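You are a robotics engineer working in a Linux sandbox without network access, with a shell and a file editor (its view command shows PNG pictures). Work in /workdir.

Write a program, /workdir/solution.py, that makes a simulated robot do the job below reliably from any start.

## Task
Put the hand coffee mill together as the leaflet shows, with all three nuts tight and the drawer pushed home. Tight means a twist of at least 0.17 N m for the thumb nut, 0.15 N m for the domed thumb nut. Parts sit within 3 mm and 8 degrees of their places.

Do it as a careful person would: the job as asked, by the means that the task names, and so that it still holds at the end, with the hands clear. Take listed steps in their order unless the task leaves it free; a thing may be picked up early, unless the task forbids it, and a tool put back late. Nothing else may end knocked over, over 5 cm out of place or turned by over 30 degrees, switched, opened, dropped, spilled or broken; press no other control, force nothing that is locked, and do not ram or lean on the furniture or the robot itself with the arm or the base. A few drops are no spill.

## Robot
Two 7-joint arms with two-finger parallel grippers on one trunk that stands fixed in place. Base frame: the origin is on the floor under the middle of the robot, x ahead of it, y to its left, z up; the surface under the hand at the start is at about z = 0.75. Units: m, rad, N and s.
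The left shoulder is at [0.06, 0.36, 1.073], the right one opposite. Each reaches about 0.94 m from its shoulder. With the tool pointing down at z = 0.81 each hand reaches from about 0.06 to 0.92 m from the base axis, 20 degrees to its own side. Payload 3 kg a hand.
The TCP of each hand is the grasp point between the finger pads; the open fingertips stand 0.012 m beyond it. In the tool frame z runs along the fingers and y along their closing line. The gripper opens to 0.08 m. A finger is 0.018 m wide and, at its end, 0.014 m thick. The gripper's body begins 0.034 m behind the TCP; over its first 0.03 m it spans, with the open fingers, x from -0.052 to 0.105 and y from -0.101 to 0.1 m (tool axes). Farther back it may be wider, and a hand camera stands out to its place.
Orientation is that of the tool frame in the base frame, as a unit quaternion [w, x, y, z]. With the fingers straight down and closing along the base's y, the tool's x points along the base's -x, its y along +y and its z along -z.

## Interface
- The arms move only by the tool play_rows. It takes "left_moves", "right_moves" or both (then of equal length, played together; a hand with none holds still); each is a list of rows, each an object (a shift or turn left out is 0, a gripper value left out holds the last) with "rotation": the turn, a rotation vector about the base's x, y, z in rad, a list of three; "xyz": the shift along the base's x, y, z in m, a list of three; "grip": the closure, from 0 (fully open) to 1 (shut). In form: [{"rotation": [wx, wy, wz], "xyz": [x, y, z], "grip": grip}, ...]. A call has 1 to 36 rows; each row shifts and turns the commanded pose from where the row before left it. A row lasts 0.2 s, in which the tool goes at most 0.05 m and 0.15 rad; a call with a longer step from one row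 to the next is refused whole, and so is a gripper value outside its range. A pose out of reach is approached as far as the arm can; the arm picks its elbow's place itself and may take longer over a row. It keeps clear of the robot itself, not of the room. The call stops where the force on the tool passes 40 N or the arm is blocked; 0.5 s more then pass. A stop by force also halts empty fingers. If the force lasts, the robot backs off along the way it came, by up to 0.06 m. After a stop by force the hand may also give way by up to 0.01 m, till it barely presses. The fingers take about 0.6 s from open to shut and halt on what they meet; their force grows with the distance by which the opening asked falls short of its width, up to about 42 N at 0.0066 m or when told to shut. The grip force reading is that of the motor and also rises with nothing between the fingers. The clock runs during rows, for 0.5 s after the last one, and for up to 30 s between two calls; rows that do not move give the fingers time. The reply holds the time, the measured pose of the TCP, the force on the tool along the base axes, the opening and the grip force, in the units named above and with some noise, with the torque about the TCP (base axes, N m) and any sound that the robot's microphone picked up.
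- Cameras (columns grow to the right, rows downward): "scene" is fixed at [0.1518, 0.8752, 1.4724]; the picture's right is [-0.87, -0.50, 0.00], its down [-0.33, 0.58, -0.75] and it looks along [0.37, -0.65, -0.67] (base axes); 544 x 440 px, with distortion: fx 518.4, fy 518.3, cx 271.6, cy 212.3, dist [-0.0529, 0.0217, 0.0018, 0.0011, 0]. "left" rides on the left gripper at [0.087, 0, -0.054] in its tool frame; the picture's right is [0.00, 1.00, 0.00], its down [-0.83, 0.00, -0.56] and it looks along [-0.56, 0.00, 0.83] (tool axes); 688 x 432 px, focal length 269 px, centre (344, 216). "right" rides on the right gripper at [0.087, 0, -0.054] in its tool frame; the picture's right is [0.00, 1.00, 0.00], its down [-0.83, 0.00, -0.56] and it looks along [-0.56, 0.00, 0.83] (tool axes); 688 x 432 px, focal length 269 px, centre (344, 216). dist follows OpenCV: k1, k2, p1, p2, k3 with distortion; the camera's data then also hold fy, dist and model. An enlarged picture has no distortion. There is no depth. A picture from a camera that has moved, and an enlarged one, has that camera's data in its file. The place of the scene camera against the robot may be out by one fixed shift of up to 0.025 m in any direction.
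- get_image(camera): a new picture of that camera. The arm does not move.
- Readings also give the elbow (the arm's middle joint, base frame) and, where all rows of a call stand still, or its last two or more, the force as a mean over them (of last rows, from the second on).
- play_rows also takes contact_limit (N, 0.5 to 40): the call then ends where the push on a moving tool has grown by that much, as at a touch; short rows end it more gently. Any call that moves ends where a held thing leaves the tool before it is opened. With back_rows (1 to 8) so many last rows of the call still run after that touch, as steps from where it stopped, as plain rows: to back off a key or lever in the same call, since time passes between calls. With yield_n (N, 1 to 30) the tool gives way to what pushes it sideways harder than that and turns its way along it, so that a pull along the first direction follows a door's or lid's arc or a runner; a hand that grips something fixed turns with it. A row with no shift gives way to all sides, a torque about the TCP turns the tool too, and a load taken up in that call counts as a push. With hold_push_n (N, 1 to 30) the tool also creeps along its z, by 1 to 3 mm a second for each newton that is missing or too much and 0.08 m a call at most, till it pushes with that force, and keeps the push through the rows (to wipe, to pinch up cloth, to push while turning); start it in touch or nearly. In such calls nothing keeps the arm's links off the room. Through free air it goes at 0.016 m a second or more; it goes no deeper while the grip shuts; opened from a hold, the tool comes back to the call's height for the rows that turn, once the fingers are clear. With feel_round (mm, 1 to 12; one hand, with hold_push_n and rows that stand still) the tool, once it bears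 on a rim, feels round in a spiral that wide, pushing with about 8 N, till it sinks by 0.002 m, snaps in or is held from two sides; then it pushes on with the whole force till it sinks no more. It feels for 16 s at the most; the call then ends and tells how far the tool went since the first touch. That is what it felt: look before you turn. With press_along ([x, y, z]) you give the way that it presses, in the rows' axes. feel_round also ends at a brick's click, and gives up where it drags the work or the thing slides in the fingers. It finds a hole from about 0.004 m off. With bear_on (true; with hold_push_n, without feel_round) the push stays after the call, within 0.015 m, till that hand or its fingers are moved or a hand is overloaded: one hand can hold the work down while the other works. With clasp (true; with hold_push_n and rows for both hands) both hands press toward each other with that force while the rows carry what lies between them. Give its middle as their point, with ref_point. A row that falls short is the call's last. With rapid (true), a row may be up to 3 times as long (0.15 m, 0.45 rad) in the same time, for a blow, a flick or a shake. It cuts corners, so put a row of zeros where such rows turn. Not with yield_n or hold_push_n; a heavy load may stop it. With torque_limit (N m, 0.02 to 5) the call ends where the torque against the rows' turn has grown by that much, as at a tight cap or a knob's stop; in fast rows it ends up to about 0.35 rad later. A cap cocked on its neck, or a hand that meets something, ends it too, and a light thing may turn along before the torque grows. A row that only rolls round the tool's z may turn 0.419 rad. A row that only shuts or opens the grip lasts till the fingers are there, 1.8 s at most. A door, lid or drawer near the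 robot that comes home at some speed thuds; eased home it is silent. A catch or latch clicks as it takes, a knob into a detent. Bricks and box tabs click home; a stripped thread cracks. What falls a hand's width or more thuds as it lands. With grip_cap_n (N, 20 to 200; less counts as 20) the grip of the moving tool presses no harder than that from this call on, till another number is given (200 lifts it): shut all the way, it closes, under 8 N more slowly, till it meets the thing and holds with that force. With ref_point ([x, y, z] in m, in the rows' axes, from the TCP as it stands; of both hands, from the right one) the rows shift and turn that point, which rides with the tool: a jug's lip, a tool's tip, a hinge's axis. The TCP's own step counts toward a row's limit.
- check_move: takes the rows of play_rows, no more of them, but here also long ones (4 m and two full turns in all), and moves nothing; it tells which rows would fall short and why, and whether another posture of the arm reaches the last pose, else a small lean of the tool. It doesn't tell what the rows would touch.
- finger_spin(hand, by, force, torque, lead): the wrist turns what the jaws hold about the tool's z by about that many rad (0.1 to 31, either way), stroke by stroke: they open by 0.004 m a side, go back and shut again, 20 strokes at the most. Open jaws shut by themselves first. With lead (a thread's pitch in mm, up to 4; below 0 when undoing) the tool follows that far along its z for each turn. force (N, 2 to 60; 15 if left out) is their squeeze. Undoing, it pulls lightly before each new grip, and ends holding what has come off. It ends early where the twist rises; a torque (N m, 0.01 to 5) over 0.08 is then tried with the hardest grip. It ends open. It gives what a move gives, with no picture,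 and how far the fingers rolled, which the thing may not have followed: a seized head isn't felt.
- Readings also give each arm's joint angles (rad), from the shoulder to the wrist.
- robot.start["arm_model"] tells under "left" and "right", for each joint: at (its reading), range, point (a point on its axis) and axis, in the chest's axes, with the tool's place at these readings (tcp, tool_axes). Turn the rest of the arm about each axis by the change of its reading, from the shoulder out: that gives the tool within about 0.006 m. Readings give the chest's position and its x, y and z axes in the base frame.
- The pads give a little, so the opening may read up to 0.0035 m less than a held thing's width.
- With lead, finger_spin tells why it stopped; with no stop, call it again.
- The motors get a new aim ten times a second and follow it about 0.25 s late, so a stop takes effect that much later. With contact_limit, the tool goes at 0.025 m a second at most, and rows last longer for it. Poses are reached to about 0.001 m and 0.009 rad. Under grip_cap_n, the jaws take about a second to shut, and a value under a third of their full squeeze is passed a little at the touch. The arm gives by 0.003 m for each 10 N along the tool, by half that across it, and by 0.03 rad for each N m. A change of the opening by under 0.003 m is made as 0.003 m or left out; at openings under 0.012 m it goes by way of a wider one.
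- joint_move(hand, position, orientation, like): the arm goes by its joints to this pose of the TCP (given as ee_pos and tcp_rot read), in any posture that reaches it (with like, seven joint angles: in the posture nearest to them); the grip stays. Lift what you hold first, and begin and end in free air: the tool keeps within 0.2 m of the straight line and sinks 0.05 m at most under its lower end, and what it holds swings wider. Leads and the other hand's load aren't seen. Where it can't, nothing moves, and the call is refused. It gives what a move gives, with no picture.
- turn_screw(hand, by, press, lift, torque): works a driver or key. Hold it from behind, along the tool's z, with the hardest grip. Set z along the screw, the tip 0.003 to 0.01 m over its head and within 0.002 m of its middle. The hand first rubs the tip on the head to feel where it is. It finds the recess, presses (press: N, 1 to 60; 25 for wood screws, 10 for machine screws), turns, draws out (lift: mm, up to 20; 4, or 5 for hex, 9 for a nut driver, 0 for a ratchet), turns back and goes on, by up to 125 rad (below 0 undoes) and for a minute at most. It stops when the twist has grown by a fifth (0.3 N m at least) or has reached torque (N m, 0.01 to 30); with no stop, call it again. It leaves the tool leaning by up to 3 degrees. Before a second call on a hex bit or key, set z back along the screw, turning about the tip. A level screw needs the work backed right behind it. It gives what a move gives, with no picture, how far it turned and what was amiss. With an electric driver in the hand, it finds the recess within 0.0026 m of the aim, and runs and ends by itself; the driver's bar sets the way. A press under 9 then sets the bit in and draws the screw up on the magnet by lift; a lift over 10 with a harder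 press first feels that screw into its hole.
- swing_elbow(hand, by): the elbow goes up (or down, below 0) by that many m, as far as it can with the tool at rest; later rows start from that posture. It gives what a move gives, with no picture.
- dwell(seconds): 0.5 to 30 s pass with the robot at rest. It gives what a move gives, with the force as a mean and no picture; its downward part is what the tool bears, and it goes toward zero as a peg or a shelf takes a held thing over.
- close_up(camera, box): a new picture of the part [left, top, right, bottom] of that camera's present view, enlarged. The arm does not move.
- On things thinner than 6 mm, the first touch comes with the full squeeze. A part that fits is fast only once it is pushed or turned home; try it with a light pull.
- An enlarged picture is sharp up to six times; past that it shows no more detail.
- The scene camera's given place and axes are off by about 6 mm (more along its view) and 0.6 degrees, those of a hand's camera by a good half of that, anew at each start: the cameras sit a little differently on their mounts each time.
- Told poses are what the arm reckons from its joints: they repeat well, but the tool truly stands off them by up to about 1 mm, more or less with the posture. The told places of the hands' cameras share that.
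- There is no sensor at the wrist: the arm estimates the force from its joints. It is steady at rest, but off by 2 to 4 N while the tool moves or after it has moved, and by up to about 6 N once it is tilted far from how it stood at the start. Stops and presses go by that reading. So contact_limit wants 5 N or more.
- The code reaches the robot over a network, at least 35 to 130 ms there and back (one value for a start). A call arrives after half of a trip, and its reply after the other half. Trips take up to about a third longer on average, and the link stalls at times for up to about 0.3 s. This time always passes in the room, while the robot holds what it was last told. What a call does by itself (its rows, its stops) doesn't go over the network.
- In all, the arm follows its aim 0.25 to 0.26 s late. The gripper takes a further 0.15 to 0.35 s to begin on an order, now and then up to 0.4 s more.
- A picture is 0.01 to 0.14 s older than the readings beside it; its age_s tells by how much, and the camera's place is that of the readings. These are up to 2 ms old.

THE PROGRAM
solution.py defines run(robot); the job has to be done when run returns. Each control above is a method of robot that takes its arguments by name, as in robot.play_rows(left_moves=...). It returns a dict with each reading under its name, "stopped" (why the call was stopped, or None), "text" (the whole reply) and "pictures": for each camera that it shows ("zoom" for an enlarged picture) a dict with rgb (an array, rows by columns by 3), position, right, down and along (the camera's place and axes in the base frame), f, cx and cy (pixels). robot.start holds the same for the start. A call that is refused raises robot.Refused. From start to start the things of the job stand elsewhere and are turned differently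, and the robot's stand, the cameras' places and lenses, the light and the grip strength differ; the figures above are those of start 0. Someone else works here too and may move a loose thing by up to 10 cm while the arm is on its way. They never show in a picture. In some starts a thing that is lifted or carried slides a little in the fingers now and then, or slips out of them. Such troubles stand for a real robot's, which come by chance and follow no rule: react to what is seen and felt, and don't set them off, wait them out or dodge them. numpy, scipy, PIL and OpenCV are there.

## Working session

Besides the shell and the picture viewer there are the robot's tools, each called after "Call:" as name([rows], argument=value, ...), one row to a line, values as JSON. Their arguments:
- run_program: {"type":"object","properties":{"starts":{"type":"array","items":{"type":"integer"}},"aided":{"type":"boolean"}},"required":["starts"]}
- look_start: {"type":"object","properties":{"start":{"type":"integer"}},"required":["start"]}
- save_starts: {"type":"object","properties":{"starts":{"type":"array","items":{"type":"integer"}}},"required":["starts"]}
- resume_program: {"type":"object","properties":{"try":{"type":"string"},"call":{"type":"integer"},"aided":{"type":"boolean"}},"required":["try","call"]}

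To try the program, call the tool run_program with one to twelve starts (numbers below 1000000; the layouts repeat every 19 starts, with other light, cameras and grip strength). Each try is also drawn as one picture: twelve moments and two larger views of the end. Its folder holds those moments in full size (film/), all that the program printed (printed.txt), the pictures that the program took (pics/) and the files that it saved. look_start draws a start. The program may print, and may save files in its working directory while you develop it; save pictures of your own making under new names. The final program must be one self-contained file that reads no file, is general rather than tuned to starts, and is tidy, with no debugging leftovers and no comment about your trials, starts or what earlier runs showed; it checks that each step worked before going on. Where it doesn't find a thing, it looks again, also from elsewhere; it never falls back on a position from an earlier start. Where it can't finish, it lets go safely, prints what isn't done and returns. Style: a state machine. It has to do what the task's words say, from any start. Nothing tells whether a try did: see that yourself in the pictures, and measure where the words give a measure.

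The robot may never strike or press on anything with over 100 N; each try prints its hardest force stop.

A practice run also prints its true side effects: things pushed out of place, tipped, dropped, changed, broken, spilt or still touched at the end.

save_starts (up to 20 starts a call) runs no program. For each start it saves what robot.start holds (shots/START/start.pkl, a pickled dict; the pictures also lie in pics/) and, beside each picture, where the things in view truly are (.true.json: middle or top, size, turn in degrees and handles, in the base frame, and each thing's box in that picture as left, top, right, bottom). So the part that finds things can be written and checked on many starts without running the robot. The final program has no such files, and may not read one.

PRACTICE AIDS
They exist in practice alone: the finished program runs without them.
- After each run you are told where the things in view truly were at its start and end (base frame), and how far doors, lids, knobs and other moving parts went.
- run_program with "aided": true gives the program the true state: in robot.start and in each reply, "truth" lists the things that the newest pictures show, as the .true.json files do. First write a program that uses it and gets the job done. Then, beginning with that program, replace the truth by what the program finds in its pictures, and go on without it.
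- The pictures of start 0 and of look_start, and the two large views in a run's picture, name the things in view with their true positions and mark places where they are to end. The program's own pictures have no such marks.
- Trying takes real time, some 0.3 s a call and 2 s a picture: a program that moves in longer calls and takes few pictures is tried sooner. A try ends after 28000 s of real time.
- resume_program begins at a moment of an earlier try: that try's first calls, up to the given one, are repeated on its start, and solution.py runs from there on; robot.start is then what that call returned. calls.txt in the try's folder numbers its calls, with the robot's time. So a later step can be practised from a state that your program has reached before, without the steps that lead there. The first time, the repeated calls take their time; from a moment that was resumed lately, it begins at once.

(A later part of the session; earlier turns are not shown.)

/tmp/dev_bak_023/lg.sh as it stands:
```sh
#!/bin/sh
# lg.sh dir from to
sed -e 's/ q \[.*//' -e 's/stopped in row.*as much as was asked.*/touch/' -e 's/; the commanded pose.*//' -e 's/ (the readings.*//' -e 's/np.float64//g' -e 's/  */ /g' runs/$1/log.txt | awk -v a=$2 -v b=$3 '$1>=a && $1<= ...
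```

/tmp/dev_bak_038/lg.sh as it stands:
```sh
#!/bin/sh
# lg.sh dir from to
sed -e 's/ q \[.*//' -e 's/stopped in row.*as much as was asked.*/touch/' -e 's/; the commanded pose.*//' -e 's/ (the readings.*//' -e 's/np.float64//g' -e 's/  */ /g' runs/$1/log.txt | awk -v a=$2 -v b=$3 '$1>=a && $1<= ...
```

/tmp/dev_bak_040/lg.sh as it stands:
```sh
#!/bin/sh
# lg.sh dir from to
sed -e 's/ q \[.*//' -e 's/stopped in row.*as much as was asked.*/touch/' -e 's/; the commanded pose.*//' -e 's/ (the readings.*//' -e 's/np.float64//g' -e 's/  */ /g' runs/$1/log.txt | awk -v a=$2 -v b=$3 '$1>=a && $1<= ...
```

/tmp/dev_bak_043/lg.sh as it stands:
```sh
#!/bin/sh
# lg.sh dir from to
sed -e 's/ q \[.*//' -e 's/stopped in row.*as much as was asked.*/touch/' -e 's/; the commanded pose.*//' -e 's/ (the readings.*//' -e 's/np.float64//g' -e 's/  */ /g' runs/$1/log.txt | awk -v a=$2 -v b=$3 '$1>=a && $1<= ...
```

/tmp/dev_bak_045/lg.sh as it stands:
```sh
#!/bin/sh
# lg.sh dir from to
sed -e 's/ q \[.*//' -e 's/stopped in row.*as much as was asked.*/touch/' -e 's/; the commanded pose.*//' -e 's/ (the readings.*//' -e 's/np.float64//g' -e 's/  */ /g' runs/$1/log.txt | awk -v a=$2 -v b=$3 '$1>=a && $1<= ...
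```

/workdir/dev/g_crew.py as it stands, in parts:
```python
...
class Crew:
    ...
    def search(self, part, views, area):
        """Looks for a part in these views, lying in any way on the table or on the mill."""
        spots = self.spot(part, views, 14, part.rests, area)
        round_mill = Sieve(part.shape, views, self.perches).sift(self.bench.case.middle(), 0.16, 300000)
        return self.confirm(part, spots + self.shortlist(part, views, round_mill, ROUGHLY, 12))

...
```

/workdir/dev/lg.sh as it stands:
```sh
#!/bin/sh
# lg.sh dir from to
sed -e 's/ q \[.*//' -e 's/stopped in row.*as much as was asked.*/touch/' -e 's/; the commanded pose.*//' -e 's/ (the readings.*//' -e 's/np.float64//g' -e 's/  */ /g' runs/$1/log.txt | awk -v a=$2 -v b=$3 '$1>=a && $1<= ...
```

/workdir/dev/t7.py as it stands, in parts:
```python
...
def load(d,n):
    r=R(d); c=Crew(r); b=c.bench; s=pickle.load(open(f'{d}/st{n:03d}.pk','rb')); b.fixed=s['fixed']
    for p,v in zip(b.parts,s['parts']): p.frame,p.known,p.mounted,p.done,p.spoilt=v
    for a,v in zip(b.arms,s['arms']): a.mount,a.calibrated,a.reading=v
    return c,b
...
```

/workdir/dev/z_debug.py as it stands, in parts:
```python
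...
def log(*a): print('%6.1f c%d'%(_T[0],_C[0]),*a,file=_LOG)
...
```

Call:
run_program(starts=[124,125,126,127,128,129,130,131,132,133,134,135])

```text
start 124: the program ran to its end; ended at 1047 s after 628 calls; force stops 0; side effects: none; picture: runs/046_start124/film.png
truly, at the start (base frame, m): mill case middle [0.477, 0.32, 0.802], turned 66.0 degrees; burr spindle middle [0.635, 0.338, 0.808], turned 35.0 degrees; ring burr middle [0.578, 0.495, 0.765], turned 65.0 degrees; hopper middle [0.567, 0.638, 0.777], turned 164.0 degrees; thrust collar middle [0.697, 0.328, 0.754], turned 158.0 degrees; crank middle [0.634, 0.175, 0.769], turned -64.0 degrees; grounds drawer middle [0.532, 0.03, 0.771], turned -81.0 degrees; thumb nut middle [0.406, 0.469, 0.759], turned 98.0 degrees; thumb nut middle [0.418, 0.158, 0.759], turned -83.0 degrees; domed thumb nut middle [0.696, 0.057, 0.76], turned 70.0 degrees; vanilla syrup middle [0.578, -0.115, 0.816], turned -84.0 degrees; mint syrup middle [0.508, -0.19, 0.816], turned -87.0 degrees; cherry syrup middle [0.668, -0.195, 0.816], turned -98.0 degrees; mill leaflet middle [0.862, 0.224, 0.883], turned -91.0 degrees
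truly, at the end (base frame, m): mill case middle [0.473, 0.326, 0.802], turned 17.0 degrees; burr spindle middle [0.474, 0.326, 0.863], turned 10.0 degrees; ring burr middle [0.474, 0.326, 0.832], turned 16.0 degrees; hopper middle [0.474, 0.326, 0.864], turned -118.0 degrees; crank middle [0.517, 0.339, 0.917], turned 17.0 degrees; grounds drawer middle [0.479, 0.308, 0.783], turned 17.0 degrees; thumb nut middle [0.434, 0.253, 0.85], turned 91.0 degrees; domed thumb nut middle [0.475, 0.327, 0.919], turned 84.0 degrees; syrup stand middle [0.563, -0.38, 0.767], turned -90.0 degrees
ring burr: the part slipped out of the fingers
The mill is put together.

start 125: the program ran to its end; ended at 1145 s after 663 calls; force stops 0; side effects: none; picture: runs/046_start125/film.png
truly, at the start (base frame, m): mill case middle [0.501, 0.2, 0.802], turned -36.0 degrees; burr spindle middle [0.661, 0.185, 0.808], turned -13.0 degrees; ring burr middle [0.548, 0.358, 0.765], turned 151.0 degrees; hopper middle [0.648, 0.518, 0.777], turned 3.0 degrees; thrust collar middle [0.444, 0.381, 0.754], turned -127.0 degrees; crank middle [0.788, 0.001, 0.769], turned -2.0 degrees; grounds drawer middle [0.584, -0.015, 0.771], turned -28.0 degrees; thumb nut middle [0.711, 0.08, 0.759], turned -140.0 degrees; thumb nut middle [0.722, 0.281, 0.759], turned -88.0 degrees; domed thumb nut middle [0.65, 0.269, 0.76], turned 163.0 degrees; vanilla syrup middle [0.628, -0.165, 0.816], turned -84.0 degrees; mint syrup middle [0.558, -0.24, 0.816], turned -87.0 degrees; cherry syrup middle [0.718, -0.245, 0.816], turned -98.0 degrees
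truly, at the end (base frame, m): mill case middle [0.5, 0.202, 0.802], turned -34.0 degrees; burr spindle middle [0.501, 0.202, 0.862], turned -40.0 degrees; ring burr middle [0.501, 0.202, 0.832], turned 146.0 degrees; hopper middle [0.501, 0.202, 0.864], turned 12.0 degrees; crank middle [0.538, 0.177, 0.918], turned -33.0 degrees; grounds drawer middle [0.489, 0.186, 0.783], turned -34.0 degrees; thumb nut middle [0.42, 0.186, 0.85], turned -158.0 degrees; thumb nut middle [0.581, 0.218, 0.85], turned -130.0 degrees; domed thumb nut middle [0.501, 0.201, 0.919], turned 5.0 degrees
first thumb nut: the part slipped out of the fingers
drawer: the part slipped out of the fingers
The mill is put together.

start 126: the program ran to its end; ended at 756 s after 465 calls; force stops 0; side effects: none; picture: runs/046_start126/film.png
truly, at the start (base frame, m): mill case middle [0.674, 0.264, 0.802], turned -91.0 degrees; burr spindle middle [0.66, 0.425, 0.808], turned -68.0 degrees; ring burr middle [0.517, 0.307, 0.765], turned 50.0 degrees; hopper middle [0.47, 0.475, 0.777], turned -114.0 degrees; thrust collar middle [0.595, 0.62, 0.754], turned 26.0 degrees; crank middle [0.562, 0.144, 0.769], turned -174.0 degrees; grounds drawer middle [0.575, -0.048, 0.771], turned -110.0 degrees; thumb nut middle [0.618, 0.052, 0.759], turned -152.0 degrees; thumb nut middle [0.378, 0.188, 0.759], turned -50.0 degrees; domed thumb nut middle [0.693, 0.153, 0.76], turned 162.0 degrees; vanilla syrup middle [0.628, -0.165, 0.816], turned -84.0 degrees; mint syrup middle [0.558, -0.24, 0.816], turned -87.0 degrees
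truly, at the end (base frame, m): mill case middle [0.674, 0.264, 0.802], turned -91.0 degrees; burr spindle middle [0.66, 0.425, 0.808], turned -68.0 degrees; ring burr middle [0.517, 0.307, 0.765], turned 50.0 degrees; hopper middle [0.47, 0.475, 0.777], turned -114.0 degrees; thrust collar middle [0.595, 0.62, 0.754], turned 26.0 degrees; crank middle [0.562, 0.144, 0.769], turned -174.0 degrees; grounds drawer middle [0.575, -0.048, 0.771], turned -110.0 degrees; thumb nut middle [0.618, 0.052, 0.759], turned -152.0 degrees; thumb nut middle [0.378, 0.188, 0.759], turned -50.0 degrees; domed thumb nut middle [0.693, 0.153, 0.76], turned 162.0 degrees
case: the case is not to be seen
case: the case is not to be seen
case: the case is not to be seen
case: the case is not to be seen
case: the case is not to be seen
case: the case is not to be seen
case: the case is not to be seen
case: the case is not to be seen
case: the case is not to be seen
case: the case is not to be seen
Not done: case, spindle, ring burr, hopper, first thumb nut, second thumb nut, collar, crank, domed nut, drawer.

start 127: the program ran to its end; ended at 1088 s after 630 calls; force stops 0; side effects: none; picture: runs/046_start127/film.png
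truly, at the start (base frame, m): mill case middle [0.662, 0.209, 0.802], turned -88.0 degrees; burr spindle middle [0.677, 0.533, 0.808], turned 12.0 degrees; ring burr middle [0.489, 0.223, 0.765], turned 159.0 degrees; hopper middle [0.594, 0.471, 0.777], turned 91.0 degrees; thrust collar middle [0.538, 0.296, 0.754], turned 52.0 degrees; crank middle [0.731, 0.031, 0.769], turned 79.0 degrees; grounds drawer middle [0.518, 0.02, 0.771], turned -78.0 degrees; thumb nut middle [0.544, 0.112, 0.759], turned 34.0 degrees; thumb nut middle [0.541, 0.349, 0.759], turned -90.0 degrees; domed thumb nut middle [0.822, -0.082, 0.76], turned 71.0 degrees; mint syrup middle [0.558, -0.24, 0.816], turned -87.0 degrees; vanilla syrup middle [0.628, -0.165, 0.816], turned -84.0 degrees
truly, at the end (base frame, m): mill case middle [0.66, 0.18, 0.802], turned -73.0 degrees; burr spindle middle [0.661, 0.179, 0.862], turned -167.0 degrees; ring burr middle [0.66, 0.18, 0.832], turned 107.0 degrees; hopper middle [0.66, 0.179, 0.864], turned 153.0 degrees; thrust collar middle [0.66, 0.179, 0.895], turned -16.0 degrees; crank middle [0.675, 0.137, 0.918], turned -71.0 degrees; grounds drawer middle [0.642, 0.174, 0.783], turned -73.0 degrees; thumb nut middle [0.733, 0.142, 0.85], turned -126.0 degrees; thumb nut middle [0.588, 0.218, 0.85], turned -147.0 degrees; domed thumb nut middle [0.661, 0.178, 0.919], turned -147.0 degrees
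second thumb nut: the part slipped out of the fingers
The mill is put together.

start 128: the program ran to its end; ended at 1221 s after 726 calls; force stops 0; side effects: none; picture: runs/046_start128/film.png
truly, at the start (base frame, m): mill case middle [0.663, 0.36, 0.802], turned -90.0 degrees; burr spindle middle [0.51, 0.443, 0.808], turned -137.0 degrees; ring burr middle [0.593, 0.218, 0.765], turned 131.0 degrees; hopper middle [0.62, 0.716, 0.777], turned 170.0 degrees; thrust collar middle [0.762, 0.514, 0.754], turned 95.0 degrees; crank middle [0.709, 0.212, 0.769], turned 165.0 degrees; grounds drawer middle [0.519, 0.042, 0.771], turned -180.0 degrees; thumb nut middle [0.496, 0.174, 0.759], turned 66.0 degrees; thumb nut middle [0.53, 0.371, 0.759], turned 117.0 degrees; domed thumb nut middle [0.424, 0.216, 0.76], turned 179.0 degrees; vanilla syrup middle [0.628, -0.065, 0.816], turned -84.0 degrees; mint syrup middle [0.558, -0.14, 0.816], turned -87.0 degrees; cherry syrup middle [0.718, -0.145, 0.816], turned -98.0 degrees
truly, at the end (base frame, m): mill case middle [0.663, 0.36, 0.802], turned -35.0 degrees; burr spindle middle [0.664, 0.36, 0.862], turned 138.0 degrees; ring burr middle [0.664, 0.36, 0.832], turned 147.0 degrees; hopper middle [0.664, 0.36, 0.864], turned -170.0 degrees; thrust collar middle [0.665, 0.359, 0.895], turned 61.0 degrees; crank middle [0.7, 0.334, 0.917], turned -35.0 degrees; grounds drawer middle [0.651, 0.345, 0.783], turned -35.0 degrees; thumb nut middle [0.744, 0.375, 0.85], turned 51.0 degrees; thumb nut middle [0.582, 0.346, 0.85], turned 121.0 degrees; domed thumb nut middle [0.665, 0.359, 0.919], turned -44.0 degrees
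ring burr: the ring burr will not go in
second thumb nut: the part slipped out of the fingers
The mill is put together.

start 129: the program ran to its end; ended at 1041 s after 609 calls; force stops 0; side effects: none; picture: runs/046_start129/film.png
truly, at the start (base frame, m): mill case middle [0.5, 0.075, 0.802], turned 10.0 degrees; burr spindle middle [0.612, 0.435, 0.808], turned -81.0 degrees; ring burr middle [0.539, 0.229, 0.765], turned 129.0 degrees; hopper middle [0.62, 0.652, 0.777], turned 57.0 degrees; thrust collar middle [0.706, 0.502, 0.754], turned -3.0 degrees; crank middle [0.73, 0.273, 0.769], turned -178.0 degrees; grounds drawer middle [0.779, 0.018, 0.771], turned -156.0 degrees; thumb nut middle [0.543, 0.474, 0.759], turned -63.0 degrees; thumb nut middle [0.714, 0.325, 0.759], turned -61.0 degrees; domed thumb nut middle [0.547, 0.372, 0.76], turned -132.0 degrees; mint syrup middle [0.608, -0.19, 0.816], turned -87.0 degrees; vanilla syrup middle [0.678, -0.115, 0.816], turned -84.0 degrees; cherry syrup middle [0.768, -0.195, 0.816], turned -98.0 degrees
truly, at the end (base frame, m): mill case middle [0.498, 0.076, 0.802], turned -34.0 degrees; burr spindle middle [0.499, 0.076, 0.862], turned 140.0 degrees; ring burr middle [0.499, 0.076, 0.832], turned -33.0 degrees; hopper middle [0.498, 0.076, 0.864], turned 11.0 degrees; thrust collar middle [0.499, 0.076, 0.895], turned -35.0 degrees; crank middle [0.536, 0.051, 0.918], turned -34.0 degrees; grounds drawer middle [0.486, 0.061, 0.783], turned -34.0 degrees; thumb nut middle [0.417, 0.061, 0.85], turned -84.0 degrees; thumb nut middle [0.579, 0.092, 0.85], turned -82.0 degrees; domed thumb nut middle [0.499, 0.075, 0.919], turned -33.0 degrees
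The mill is put together.

start 130: the program ran to its end; ended at 1210 s after 639 calls; force stops 0; side effects: none; picture: runs/046_start130/film.png
truly, at the start (base frame, m): mill case middle [0.653, 0.303, 0.802], turned 76.0 degrees; burr spindle middle [0.355, 0.458, 0.808], turned -89.0 degrees; ring burr middle [0.497, 0.45, 0.765], turned 160.0 degrees; hopper middle [0.698, 0.569, 0.777], turned 93.0 degrees; thrust collar middle [0.567, 0.679, 0.754], turned -122.0 degrees; crank middle [0.475, 0.343, 0.769], turned 109.0 degrees; grounds drawer middle [0.453, 0.094, 0.771], turned 115.0 degrees; thumb nut middle [0.466, 0.243, 0.759], turned 15.0 degrees; thumb nut middle [0.364, 0.329, 0.759], turned -167.0 degrees; domed thumb nut middle [0.573, 0.138, 0.76], turned 171.0 degrees; vanilla syrup middle [0.578, -0.115, 0.816], turned -84.0 degrees; mint syrup middle [0.508, -0.19, 0.816], turned -87.0 degrees; cherry syrup middle [0.668, -0.195, 0.816], turned -98.0 degrees; mill leaflet middle [0.862, 0.325, 0.883], turned -92.0 degrees
truly, at the end (base frame, m): mill case middle [0.623, 0.274, 0.802], turned -27.0 degrees; burr spindle middle [0.624, 0.274, 0.863], turned 148.0 degrees; ring burr middle [0.624, 0.275, 0.832], turned 152.0 degrees; hopper middle [0.624, 0.274, 0.864], turned 18.0 degrees; thrust collar middle [0.625, 0.274, 0.895], turned -151.0 degrees; crank middle [0.665, 0.255, 0.917], turned -25.0 degrees; grounds drawer middle [0.614, 0.257, 0.783], turned -27.0 degrees; thumb nut middle [0.701, 0.3, 0.85], turned -15.0 degrees; thumb nut middle [0.545, 0.249, 0.85], turned 55.0 degrees; domed thumb nut middle [0.625, 0.273, 0.919], turned -174.0 degrees; syrup stand middle [0.563, -0.38, 0.767], turned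 -90.0 degrees
ring burr: the part slipped out of the fingers
The mill is put together.

start 131: the program ran to its end; ended at 951 s after 571 calls; force stops 0; side effects: none; picture: runs/046_start131/film.png
truly, at the start (base frame, m): mill case middle [0.66, 0.402, 0.802], turned -85.0 degrees; burr spindle middle [0.681, 0.264, 0.808], turned -80.0 degrees; ring burr middle [0.409, 0.385, 0.765], turned -57.0 degrees; hopper middle [0.689, 0.669, 0.777], turned 157.0 degrees; thrust collar middle [0.542, 0.475, 0.754], turned 123.0 degrees; crank middle [0.723, 0.067, 0.769], turned -159.0 degrees; grounds drawer middle [0.554, 0.137, 0.771], turned -19.0 degrees; thumb nut middle [0.47, 0.31, 0.759], turned -105.0 degrees; thumb nut middle [0.318, 0.248, 0.759], turned -133.0 degrees; domed thumb nut middle [0.734, 0.141, 0.76], turned -67.0 degrees; vanilla syrup middle [0.578, -0.065, 0.816], turned -84.0 degrees; mint syrup middle [0.508, -0.14, 0.816], turned -87.0 degrees; cherry syrup middle [0.668, -0.145, 0.816], turned -98.0 degrees
truly, at the end (base frame, m): mill case middle [0.625, 0.369, 0.802], turned -143.0 degrees; burr spindle middle [0.625, 0.369, 0.862], turned 30.0 degrees; ring burr middle [0.625, 0.368, 0.832], turned -144.0 degrees; hopper middle [0.626, 0.369, 0.864], turned 82.0 degrees; thrust collar middle [0.625, 0.369, 0.895], turned 40.0 degrees; crank middle [0.59, 0.343, 0.918], turned -144.0 degrees; grounds drawer middle [0.613, 0.384, 0.783], turned -143.0 degrees; thumb nut middle [0.613, 0.288, 0.85], turned 141.0 degrees; thumb nut middle [0.637, 0.45, 0.85], turned -109.0 degrees; domed thumb nut middle [0.625, 0.369, 0.919], turned -93.0 degrees; dip pump middle [0.683, -0.505, 0.832], turned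 -90.0 degrees
The mill is put together.

start 132: the program ran to its end; ended at 998 s after 605 calls; force stops 0; side effects: none; picture: runs/046_start132/film.png
truly, at the start (base frame, m): mill case middle [0.696, 0.193, 0.802], turned 180.0 degrees; burr spindle middle [0.483, 0.374, 0.808], turned 124.0 degrees; ring burr middle [0.56, 0.357, 0.765], turned 0.0 degrees; hopper middle [0.726, 0.531, 0.777], turned -68.0 degrees; thrust collar middle [0.572, 0.179, 0.754], turned -160.0 degrees; crank middle [0.82, -0.044, 0.769], turned -61.0 degrees; grounds drawer middle [0.615, -0.019, 0.771], turned -48.0 degrees; thumb nut middle [0.448, 0.266, 0.759], turned 10.0 degrees; thumb nut middle [0.441, 0.162, 0.759], turned 161.0 degrees; domed thumb nut middle [0.714, 0.393, 0.76], turned 23.0 degrees; vanilla syrup middle [0.678, -0.165, 0.816], turned -84.0 degrees; mint syrup middle [0.608, -0.24, 0.816], turned -87.0 degrees; cherry syrup middle [0.768, -0.245, 0.816], turned -98.0 degrees
truly, at the end (base frame, m): mill case middle [0.687, 0.193, 0.802], turned -166.0 degrees; burr spindle middle [0.687, 0.193, 0.862], turned -83.0 degrees; ring burr middle [0.687, 0.193, 0.832], turned 15.0 degrees; hopper middle [0.688, 0.193, 0.864], turned -120.0 degrees; thrust collar middle [0.688, 0.192, 0.895], turned 35.0 degrees; crank middle [0.645, 0.182, 0.918], turned -167.0 degrees; grounds drawer middle [0.682, 0.212, 0.783], turned -166.0 degrees; thumb nut middle [0.645, 0.122, 0.85], turned -47.0 degrees; thumb nut middle [0.729, 0.263, 0.85], turned 135.0 degrees; domed thumb nut middle [0.687, 0.192, 0.919], turned 105.0 degrees
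The mill is put together.

start 133: the program ran to its end; ended at 1512 s after 827 calls; force stops 0; side effects: none; picture: runs/046_start133/film.png
truly, at the start (base frame, m): mill case middle [0.622, 0.269, 0.802], turned -2.0 degrees; burr spindle middle [0.753, 0.283, 0.808], turned -66.0 degrees; ring burr middle [0.444, 0.287, 0.765], turned -62.0 degrees; hopper middle [0.667, 0.592, 0.777], turned 71.0 degrees; thrust collar middle [0.553, 0.385, 0.754], turned -53.0 degrees; crank middle [0.488, 0.1, 0.769], turned 25.0 degrees; grounds drawer middle [0.495, -0.053, 0.771], turned 137.0 degrees; thumb nut middle [0.44, 0.187, 0.759], turned -108.0 degrees; thumb nut middle [0.771, 0.056, 0.759], turned 58.0 degrees; domed thumb nut middle [0.756, 0.195, 0.76], turned 28.0 degrees; vanilla syrup middle [0.628, -0.165, 0.816], turned -84.0 degrees; mint syrup middle [0.558, -0.24, 0.816], turned -87.0 degrees; cherry syrup middle [0.718, -0.245, 0.816], turned -98.0 degrees
truly, at the end (base frame, m): mill case middle [0.582, 0.267, 0.802], turned 0.0 degrees; burr spindle middle [0.583, 0.267, 0.862], turned -7.0 degrees; ring burr middle [0.582, 0.267, 0.832], turned 1.0 degrees; hopper middle [0.583, 0.267, 0.864], turned 45.0 degrees; thrust collar middle [0.583, 0.268, 0.895], turned -53.0 degrees; crank middle [0.628, 0.267, 0.917], turned 0.0 degrees; grounds drawer middle [0.583, 0.247, 0.783], turned 0.0 degrees; thumb nut middle [0.524, 0.209, 0.85], turned -6.0 degrees; thumb nut middle [0.641, 0.324, 0.85], turned 37.0 degrees; domed thumb nut middle [0.584, 0.267, 0.919], turned 24.0 degrees
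second thumb nut: the part slipped out of the fingers
second thumb nut: the part slipped out of the fingers
second thumb nut: no hand could take it as it lay
second thumb nut: the part slipped out of the fingers
drawer: the part slipped out of the fingers
The mill is put together.

start 134: the program ran to its end; ended at 1016 s after 574 calls; force stops 1, the hardest at 40 N; side effects: none; picture: runs/046_start134/film.png
truly, at the start (base frame, m): mill case middle [0.762, 0.296, 0.802], turned -173.0 degrees; burr spindle middle [0.595, 0.226, 0.808], turned 99.0 degrees; ring burr middle [0.505, 0.415, 0.765], turned 16.0 degrees; hopper middle [0.659, 0.554, 0.777], turned 93.0 degrees; thrust collar middle [0.67, 0.421, 0.754], turned 147.0 degrees; crank middle [0.773, 0.014, 0.769], turned 175.0 degrees; grounds drawer middle [0.533, 0.049, 0.771], turned 93.0 degrees; thumb nut middle [0.58, 0.327, 0.759], turned 117.0 degrees; thumb nut middle [0.576, 0.43, 0.759], turned 60.0 degrees; domed thumb nut middle [0.565, 0.161, 0.76], turned -77.0 degrees; vanilla syrup middle [0.678, -0.115, 0.816], turned -84.0 degrees; mint syrup middle [0.608, -0.19, 0.816], turned -87.0 degrees; cherry syrup middle [0.768, -0.195, 0.816], turned -98.0 degrees
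truly, at the end (base frame, m): mill case middle [0.726, 0.302, 0.802], turned -144.0 degrees; burr spindle middle [0.726, 0.302, 0.862], turned -150.0 degrees; ring burr middle [0.726, 0.302, 0.832], turned 36.0 degrees; hopper middle [0.726, 0.302, 0.864], turned 81.0 degrees; thrust collar middle [0.726, 0.301, 0.895], turned 23.0 degrees; crank middle [0.69, 0.275, 0.918], turned -144.0 degrees; grounds drawer middle [0.715, 0.318, 0.783], turned -144.0 degrees; thumb nut middle [0.712, 0.221, 0.85], turned 73.0 degrees; thumb nut middle [0.739, 0.383, 0.85], turned 47.0 degrees; domed thumb nut middle [0.725, 0.301, 0.919], turned -115.0 degrees
ring burr: the ring burr has begun to slide in the fingers
solution.py:961: RuntimeWarning: invalid value encountered in divide
  share = np.clip((points - a) @ (b - a) / ((b - a) @ (b - a)), 0, 1)
ring burr: the part slipped out of the fingers
The mill is put together.

start 135: the program ran to its end; ended at 1008 s after 568 calls; force stops 0; side effects: none; picture: runs/046_start135/film.png
truly, at the start (base frame, m): mill case middle [0.657, 0.207, 0.802], turned -170.0 degrees; burr spindle middle [0.522, 0.325, 0.808], turned -53.0 degrees; ring burr middle [0.606, 0.409, 0.765], turned 15.0 degrees; hopper middle [0.667, 0.592, 0.777], turned 137.0 degrees; thrust collar middle [0.682, 0.371, 0.754], turned 58.0 degrees; crank middle [0.429, 0.275, 0.769], turned -64.0 degrees; grounds drawer middle [0.849, -0.067, 0.771], turned -55.0 degrees; thumb nut middle [0.673, 0.05, 0.759], turned 152.0 degrees; thumb nut middle [0.471, 0.05, 0.759], turned 157.0 degrees; domed thumb nut middle [0.604, -0.068, 0.76], turned 22.0 degrees; mint syrup middle [0.558, -0.24, 0.816], turned -87.0 degrees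; vanilla syrup middle [0.628, -0.165, 0.816], turned -84.0 degrees
truly, at the end (base frame, m): mill case middle [0.656, 0.204, 0.802], turned -170.0 degrees; burr spindle middle [0.655, 0.204, 0.862], turned 94.0 degrees; ring burr middle [0.656, 0.203, 0.832], turned 10.0 degrees; hopper middle [0.656, 0.204, 0.864], turned 55.0 degrees; thrust collar middle [0.655, 0.204, 0.895], turned -21.0 degrees; crank middle [0.612, 0.196, 0.918], turned -169.0 degrees; grounds drawer middle [0.487, 0.24, 0.771], turned -168.0 degrees; thumb nut middle [0.703, 0.271, 0.85], turned -35.0 degrees; thumb nut middle [0.609, 0.137, 0.85], turned 89.0 degrees; domed thumb nut middle [0.655, 0.204, 0.919], turned 44.0 degrees
drawer: the left arm finds no way
drawer: the left arm finds no way
drawer: the left arm finds no way
solution.py:961: RuntimeWarning: invalid value encountered in divide
  share = np.clip((points - a) @ (b - a) / ((b - a) @ (b - a)), 0, 1)
drawer: the left arm finds no way
drawer: the left arm finds no way
drawer: the left arm finds no way
drawer: the left arm finds no way
drawer: the left arm finds no way
drawer: the left arm finds no way
drawer: the left arm finds no way
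drawer: the left arm finds no way
drawer: the left arm finds no way
drawer: the left arm finds no way
drawer: the left arm finds no way
Not done: drawer.
```

```bash
cd /workdir; sh dev/lg.sh 046_start126 0 240 260; cat dev/t45.py; ls runs/046_start126 | head -20
```

```text
 0.0 c0 SURVEY case
 7.8 c3 call swing_elbow 1.2s None 
 47.4 c39 spot case 0.27 [669.8 256.6 750.5] y88.7 t0.1 | 0.17 [686.8 256.3 750.4] y88.5 t0.1 | 0.08 [670.7 404.9 750.1] y89.3 t0.1 tint [[0.16, -0.03], [0.36, -0.11]]
 47.4 c39 spot case 0.25 [675.9 274.6 750.8] y88.7 t0.1 | 0.03 [874.2 401.0 750.2] y89.8 t0.0 | 0.02 [728.2 278.0 750.1] y92.4 t0.0 tint [[0.37, -0.21], [0.29, -0.1]]
 47.4 c39 calib left [-2.24 1.85 1.11] [-0.0026 0.0017 -0.009 ] met 0.46 [672.3 256.1 750.0] y89.0 t0.0
 47.4 c39 orient [672.3 256.1 750.0] y-91.0 t0.0 tops [0.46, 0.43] fronts [-3, -1, -10, -13]
 75.3 c48 SETBACK the case is not to be seen
 75.3 c48 RECOVER case
 75.3 c48 PLAN case
 75.3 c48 SURVEY case
 119.3 c84 spot case 0.24 [672.4 256.0 749.5] y89.3 t0.0 | 0.21 [672.6 274.1 750.2] y89.3 t0.1 | 0.08 [672.7 327.7 749.8] y0.3 t0.0 tint [[0.19, 0.06], [0.35, -0.13]]
 119.3 c84 orient [672.4 256.0 749.5] y-90.7 t0.0 tops [0.46, 0.43] fronts [-15, -3, -19, -7]
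 148.0 c93 SETBACK the case is not to be seen
 148.0 c93 RECOVER case
 148.0 c93 PLAN case
 148.0 c93 SURVEY case
 159.0 c99 call swing_elbow 1.0s None 
 193.4 c130 spot case 0.23 [672.4 256.1 750.0] y89.2 t0.1 | 0.21 [672.6 274.2 750.6] y89.3 t0.1 | 0.06 [672.8 328.5 751.3] y0.3 t0.1 tint [[0.21, 0.02], [0.36, -0.14]]
 193.4 c130 orient [672.4 256.1 750.0] y89.2 t0.0 tops [0.44, 0.41] fronts [-12, -8, -16, -5]
 212.5 c133 call swing_elbow 1.7s None 
 223.0 c140 SETBACK the case is not to be seen
 223.0 c140 RECOVER case
 223.0 c140 PLAN case
 223.0 c140 SURVEY case
 233.9 c146 call swing_elbow 1.0s None 
exec(open('/workdir/dev/t22.py').read())
d='runs/043_start107'; c=Crew(R(d)); b=c.bench; p=b.case
for lo,hi in ((0,39),(113,148)):
  V=[view(d,k,b.left) for k in shots(d,lo,hi)][::3]
  for G in (V[:3],V[3:]):
    found=scan(G,p.rests[0],TABLE_TOP)
    print('scan',' | '.join('%.2f*%.2f %.0f %.0f y%.0f'%(s,tint_factor(p,G,f,b.left.white),*f[:2,3]/MM,math.degrees(yaw_of(f))) for s,f in found[:14]))
    T=pose((.674,.265,TABLE),yaw=math.radians(89))
    for L in (LYING,(.005,.005,.005,.01,.01,.08)):
        f,m=locate([p.shape],G,T,L,6*MM); print('  true',fmt(f),'%.2f'%m,'%.2f'%distinctness(p.shape,G,f),c.fits_in(p)(f))
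calls.txt
film
film.png
log.txt
pics
printed.txt
solution.py
st048.pk
st093.pk
st140.pk
st187.pk
st233.pk
st279.pk
st326.pk
st371.pk
st417.pk
st464.pk
start.pk
tour.pk
```

```bash
cd /workdir; t=$(grep "finds no way" runs/046_start135/log.txt | head -1 | awk '{print $1}'); sh dev/lg.sh 046_start135 $(python3 -c "print($t-70,$t+8)") 290 | head -50
```

```text
 912.0 c509 call swing_elbow 1.2s None 
 919.8 c514 calib right [ 0.08 -0.07 4.05] [ 0.0029 0.0016 -0.0001] met 0.68 [655.7 204.8 749.6] y-169.9 t0.0
 926.4 c516 fit d139 match drawer met 0.70 d [ 0.6 0.7 -1.1] [-0.1 0.2 -0. ] [813.3 -91.8 749.9] y-54.9 t0.2
 928.9 c518 feel short -1.4 F [0.2, 0.3, -2.0] side [-0.2 -0.5 -1.4]
 932.5 c522 grip 4.6 28.3
 933.4 c524 fit d140 match drawer met 0.69 d [ 0.3 -0.8 0.6] [-0.2 -0.1 -0.1] [812.9 -92.8 770.4] y-55.0 t0.3
 933.4 c524 CARRY drawer
 937.2 c525 SET_DOWN drawer
 937.2 c526 fit d141 match drawer met 0.69 d [-0.5 0.1 0.2] [ 0.3 0.3 -0.1] [443.5 -46.4 764.2] y-55.1 t0.5
 941.2 c530 feel short 1.8 F [-0.3, -0.1, 1.1] side [0.2 0.1 1.8]
 942.4 c531 grip 13.6 0.1
 943.6 c533 fit d142 match drawer met 0.72 d [ 0.1 -0.2 -0.1] [-0.1 0.1 -0.1] [443.2 -46.1 749.9] y-54.6 t0.1
 943.6 c533 PLAN drawer
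 943.6 c533 move left drawer at [443.2 -46.1 749.9] y-54.6 t0.1 h0.6>-1.4 lean -0.30>-0.30 fit cpu 0.3
 943.6 c533 GRASP drawer
 950.6 c535 call joint_move 3.7s None 
 956.2 c539 fit d143 sight_case case met 0.85 d [ 0.3 -1.3 -0.8] [-0.1 -0.1 -0. ] [656.1 203.5 748.8] y-169.9 t0.1
 962.0 c541 fit d144 match drawer met 0.70 d [-0.8 -1. -0.5] [ 0.2 -0.2 0.1] [442.4 -47.1 749.5] y-54.5 t0.1
 964.5 c543 feel short 0.6 F [0.2, -0.9, -0.4] side [0.5 0.1 0.6]
 967.3 c546 grip 4.6 28.5
 968.2 c548 fit d145 match drawer met 0.64 d [ 0.3 -0.8 0.4] [-0.2 -0.2 0.1] [442.1 -47.3 770.1] y-54.4 t0.2
 968.2 c548 CARRY drawer
 972.5 c549 track [ 0.22 0.42 -0.33 2.42 -2.13 -0.51 0.72] real [-0.06 0.41 -0.02 2.38 -2.35 -0.44 0.92]
 975.4 c550 travel: the left arm finds no way from [419.9 272.4 815.9] y100.1 t162.8 h-1.39 [-0.06, 0.41, -0.02, 2.38, -2.35, -0.44, 0.92] to [586.9 381.2 805.2] y99.9 t163.0 h-1.40 now [452.4 264.1 887.8] y100.1 t162.8
 975.4 c550 SETBACK the left arm finds no way
 975.4 c550 RECOVER drawer
 975.4 c550 CARRY drawer
 976.6 c551 travel: the left arm finds no way from [452.4 264.1 887.8] y100.1 t162.8 h-1.39 [-0.36, 0.34, 0.43, 2.2, -2.86, -0.57, 1.55] to [452.5 264.1 799.2] y100.1 t163.0 h-1.39 now [450.9 262.8 894.8] y99.9 t162.4
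 976.6 c551 SETBACK the left arm finds no way
 976.6 c551 RECOVER drawer
 976.6 c551 CARRY drawer
 977.6 c552 travel: the left arm finds no way from [450.9 262.8 894.8] y99.9 t162.4 h-1.39 [-0.37, 0.32, 0.44, 2.22, -2.84, -0.58, 1.53] to [451.1 262.7 799.2] y100.1 t163.0 h-1.39 now [450.1 262.8 901.0] y100.2 t162.1
 977.6 c552 SETBACK the left arm finds no way
 977.6 c552 RECOVER drawer
 977.6 c552 CARRY drawer
 978.8 c553 travel: the left arm finds no way from [450.1 262.8 901.0] y100.2 t162.1 h-1.38 [-0.43, 0.3, 0.49, 2.23, -2.85, -0.57, 1.55] to [450.4 262.7 799.2] y100.6 t163.0 h-1.38 now [449.0 261.5 908.4] y100.0 t162.0
 978.8 c553 SETBACK the left arm finds no way
 978.8 c553 RECOVER drawer
 978.8 c553 CARRY drawer
 979.7 c554 travel: the left arm finds no way from [449.0 261.5 908.4] y100.0 t162.0 h-1.38 [-0.43, 0.27, 0.5, 2.24, -2.83, -0.58, 1.54] to [449.5 261.4 799.2] y100.7 t163.0 h-1.38 now [447.6 262.1 914.0] y99.8 t161.7
 979.7 c554 SETBACK the left arm finds no way
 979.7 c554 RECOVER drawer
 979.7 c554 CARRY drawer
 980.7 c555 travel: the left arm finds no way from [447.6 262.1 914.0] y99.8 t161.7 h-1.38 [-0.51, 0.26, 0.58, 2.25, -2.86, -0.57, 1.56] to [448.2 261.9 799.2] y100.7 t163.0 h-1.38 now [447.0 261.8 917.5] y100.1 t161.7
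 980.7 c555 SETBACK the left arm finds no way
 980.7 c555 RECOVER drawer
 980.7 c555 CARRY drawer
 981.7 c556 travel: the left arm finds no way from [447.0 261.8 917.5] y100.1 t161.7 h-1.38 [-0.51, 0.24, 0.58, 2.26, -2.85, -0.57, 1.57] to [447.7 261.7 799.2] y101.1 t163.0 h-1.38 now [446.4 261.1 921.4] y100.1 t161.3
 981.7 c556 SETBACK the left arm finds no way
 981.7 c556 RECOVER drawer
```

```bash
cd /workdir; cat > /tmp/r.py <<'EOF'
import glob,re,pickle,numpy as np
n=0
for f in sorted(glob.glob('runs/04[0-6]_start*/log.txt')+glob.glob('runs/03[6-9]_start*/log.txt')):
    out=[]
    for l in open(f):
        m=re.search(r' q \[(.*?)\]',l) or re.search(r'real \[(.*?)\]',l)
        if m and m[1]:
            q=[float(x) for x in m[1].replace(',',' ').split()]; n+=1
            if abs(q[4])>1.9 or q[5]<0: out.append((l.split()[1],q[4],q[5]))
    if out: print(f[5:17],out[:5])
print(n)
s=pickle.load(open('runs/046_start135/start.pk','rb')); print(np.round(s['arm_model']['left']['range'],2).tolist())
EOF
python3 /tmp/r.py; cat dev/t22.py | head -30; ls runs/046_start135/st5*
```

```text
038_start94/ [('c298', -0.49, -0.35)]
038_start96/ [('c425', -2.17, 0.15), ('c426', -2.19, 0.11)]
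038_start97/ [('c546', 0.43, -0.03)]
043_start107 [('c221', 1.23, -0.19)]
043_start109 [('c489', -0.41, -0.36)]
043_start112 [('c606', -2.19, 0.09)]
046_start128 [('c567', -2.17, 0.06)]
046_start133 [('c302', -1.0, -0.2)]
046_start134 [('c443', -2.14, 0.12), ('c444', -2.18, 0.06)]
046_start135 [('c404', -0.97, -0.18), ('c530', 0.52, -0.08), ('c549', -2.35, -0.44), ('c564', -2.49, -0.19)]
881
[[-2.86, 2.86], [-1.73, 1.73], [-2.86, 2.86], [0.1, 3.04], [-2.86, 2.86], [-0.58, 3.12], [-3.65, 2.08]]
__name__='x'
exec(open('/workdir/dev/t7.py').read())
import json,glob,re
def picture(d,n):
    C=[int(l.split()[0]) for l in open(d+'/calls.txt') if l.split()[-1] in('close_up','get_image')]; P=sorted(glob.glob(d+'/pics/*.png'),key=lambda f:int(f.split('/')[-1].split('_')[0]))[3:]
    f=P[C.index(n)]; p=json.load(open(f[:-3]+'json')); p['rgb']=cv2.imread(f)[:,:,::-1]; return p
def view(d,n,a,opening=SPAN):
    v=View(picture(d,n),a.mount); v.screens=[(boxes_shape([*finger_boxes(opening),BODY[0]]),v.told@inverse(CAMERA))]; return v
def shots(d,a,b): return [int(l.split()[0]) for l in open(d+'/calls.txt') if l.split()[-1] in('close_up','get_image') and a<=int(l.split()[0])<=b]
def overlay(v,shape,F,name):
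    im=(255*(v.rgb[:,:,::-1]/255.)**0.7).astype(np.uint8).copy(); t=Trace(v,shape,inverse(v.camera)@F,0.6*MM)
    if len(t.points):
        m=t.likeness(np.zeros(len(t.points)),0.2*MM)[0].max(1)
        for (u,w),k in zip(t.pixels,m): cv2.circle(im,(int(u*16),int(w*16)),10,(0,255,0) if k>0.4 else (0,0,255),-1,cv2.LINE_AA,4)
    cv2.imwrite(name,im)
runs/046_start135/st502.pk
runs/046_start135/st533.pk
runs/046_start135/st550.pk
runs/046_start135/st551.pk
runs/046_start135/st552.pk
runs/046_start135/st553.pk
runs/046_start135/st554.pk
runs/046_start135/st555.pk
runs/046_start135/st556.pk
runs/046_start135/st557.pk
runs/046_start135/st558.pk
runs/046_start135/st559.pk
runs/046_start135/st560.pk
runs/046_start135/st561.pk
runs/046_start135/st562.pk
runs/046_start135/st563.pk
```

```bash
cd /workdir; cat dev/b_fit.py | sed -n '/^def adjust/,$p'; grep -h "calib left" runs/04[3-6]_*/log.txt | awk '$2=="c39"' | sed -e 's/  */ /g' | cut -c1-120 | sort -t't' -k3 | awk '{print}' | head -40
```

```text
def adjust(place, start, leeway, reach):
    """Finds the numbers that lay shapes best onto the edges in their views.

    place(numbers) lists (view, shape, the shape's pose in the camera's axes); leeway tells how far each
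    number is expected to stray from its start. Returns the numbers and the share of edges that were met.
    """
    start, leeway = np.array(start, float), np.array(leeway, float)
    free = np.flatnonzero(leeway)
    numbers, fine = start.copy(), 0.12 * MM
    stages = [reach * 0.4 ** k for k in range(8) if reach * 0.4 ** k > 1.1 * MM] + [0.8 * MM, 0.5 * MM]
    for stage in stages:
        traces = [Trace(view, shape, relative, stage) for view, shape, relative in place(numbers)]
        slopes = []
        for i in free:
            tried = place(numbers + 1e-5 * (np.arange(len(numbers)) == i))
            slopes.append(np.concatenate([t.moved(r) for t, (_, _, r) in zip(traces, tried)]) / 1e-5)
        slopes = np.array(slopes).reshape(len(free), -1).T
        ends = np.cumsum([len(t.points) for t in traces])[:-1]
        step, pull = np.zeros(len(free)), 20 / leeway[free] ** 2
        for width in np.geomspace(0.5 * stage, max(0.2 * stage, fine), 6):
            aims, trust = [], []
            for trace, moved in zip(traces, np.split(slopes @ step, ends)):
                likeness, pixels = trace.likeness(moved, width)
                total = likeness.sum(1)
                aims.append((likeness * trace.offsets).sum(1) / np.maximum(total, 1e-9))
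                trust.append(total / (total + 0.15) / pixels ** 2)
            aims, trust = np.concatenate(aims), np.concatenate(trust)
            step = np.linalg.solve(slopes.T @ (slopes * trust[:, None]) + np.diag(pull),
                                   slopes.T @ (trust * aims) - pull * (numbers - start)[free])
        numbers[free] += step
    return numbers, support(place(numbers))


def matches(placed, width=0.2 * MM):
    """For each edge point that should be in sight, how well its picture bears it out, from 0 to 1."""
    traces = [Trace(view, shape, relative, 3 * width) for view, shape, relative in placed]
    return np.concatenate([t.likeness(np.zeros(len(t.points)), width)[0].max(1) for t in traces])


def support(placed):
    met = matches(placed)
    return met.sum() / max(len(met), 20)


def laid(shapes, views, frame):
    return [(view, shape, inverse(view.camera) @ frame) for view in views for shape in shapes]


def locate(shapes, views, guess, leeway, reach):
    """The pose near a guess that some shapes share, and the share of their edges that the views show there.

    The leeway lists how far the guess may be out along and about the base's axes.
    """
    step, met = adjust(lambda step: laid(shapes, views, nudged(guess, step)), np.zeros(6), leeway, reach)
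    return nudged(guess, step), met
 47.4 c39 calib left [-2.24 1.85 1.11] [-0.0026 0.0017 -0.009 ] met 0.46 [672.3 256.1 750.0] y89.0 t0.0
 47.1 c39 calib left [-1.66 4.81 4.09] [0.0022 0.0041 0.004 ] met 0.57 [620.8 267.5 750.0] y-2.0 t0.0
 47.5 c39 calib left [-1.6 -3.54 -8.14] [-0.0079 0.0029 -0.0063] met 0.57 [652.6 301.9 749.9] y75.5 t0.0
 47.8 c39 calib left [-2.14 -0.85 6.49] [ 0.0011 -0.0017 -0.0013] met 0.58 [696.1 292.2 750.1] y56.8 t0.0
 52.1 c39 calib left [ 1.62 0.25 -2.35] [ 0.0056 -0.0003 0.0076] met 0.60 [500.1 74.9 750.0] y10.1 t0.0
 49.7 c39 calib left [0.25 3.51 1.95] [-0.0006 -0.0005 -0.0019] met 0.60 [623.3 269.6 750.0] y178.2 t0.0
 48.8 c39 calib left [-0.2 0.7 -2.27] [ 0.0004 0.0048 -0.0007] met 0.62 [664.4 358.1 750.0] y89.8 t0.0
 48.8 c39 calib left [ 0.39 1.66 -1.1 ] [0.0087 0.0006 0.0074] met 0.63 [481.0 317.3 750.0] y66.1 t0.0
 52.1 c39 calib left [-0.32 1.5 4. ] [-0.0047 0.0035 -0.0008] met 0.63 [663.4 210.1 750.1] y91.9 t0.0
 47.2 c39 calib left [-4.53 2.13 -0.27] [ 0.0011 0.0029 -0.0011] met 0.64 [499.4 75.0 750.0] y10.1 t0.0
 48.2 c39 calib left [-0.88 -0.41 -7.04] [-0.0018 -0.0025 0.0025] met 0.64 [502.2 200.2 749.9] y143.6 t0.0
 45.5 c39 calib left [-0.54 -0.88 2.19] [-0.0024 0.0017 0.0013] met 0.64 [659.4 401.3 750.0] y94.9 t0.0
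 46.3 c39 calib left [-0.13 -1.99 -4.77] [-0.0031 0.0068 -0.0005] met 0.64 [663.6 261.5 749.9] y95.0 t0.0
 48.6 c39 calib left [-2.84 0.35 -4.32] [ 0.0012 -0.0016 -0.0027] met 0.65 [500.3 200.4 749.9] y143.6 t0.0
 46.4 c39 calib left [-2.36 -0.8 2.9 ] [ 0.0042 -0.0021 0.0009] met 0.65 [657.1 207.1 750.0] y9.8 t0.0
 47.0 c39 calib left [-1.41 -5.85 1.2 ] [0.0021 0.0025 0.0044] met 0.65 [658.0 206.8 750.0] y9.8 t0.0
 49.8 c39 calib left [-0.16 1.55 3.62] [-0.0011 0.0063 0.003 ] met 0.66 [662.6 209.1 750.1] y91.8 t0.0
 49.4 c39 calib left [-3. -4.66 -3.46] [-0.0011 -0.0017 -0.0043] met 0.68 [653.9 303.1 749.9] y75.8 t0.0
 47.0 c39 calib left [-3.28 -0.77 2.35] [0.0049 0.0026 0.0013] met 0.69 [636.9 263.2 750.0] y174.4 t0.0
 50.4 c39 calib left [ 2.01 -1.99 -2.73] [-0.0016 -0.0009 -0.0057] met 0.69 [695.8 194.5 749.9] y-0.3 t0.0
 48.1 c39 calib left [ 2.34 0.29 -8.4 ] [ 0.0012 -0.005 -0.0008] met 0.69 [722.6 197.6 749.9] y-0.4 t0.0
 48.9 c39 calib left [-2.26 -2.09 -0.6 ] [-0.0037 -0.0038 -0.0085] met 0.72 [651.8 279.4 750.0] y5.2 t0.0
 46.3 c39 calib left [-2.57 0.21 -1.11] [-0.0035 -0.0026 -0.0019] met 0.72 [762.0 296.1 750.0] y6.6 t0.0
 47.4 c39 calib left [ 3.26 -1.4 -3.28] [0.0018 0.0038 0.0016] met 0.76 [762.4 295.3 750.0] y6.6 t0.0
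```

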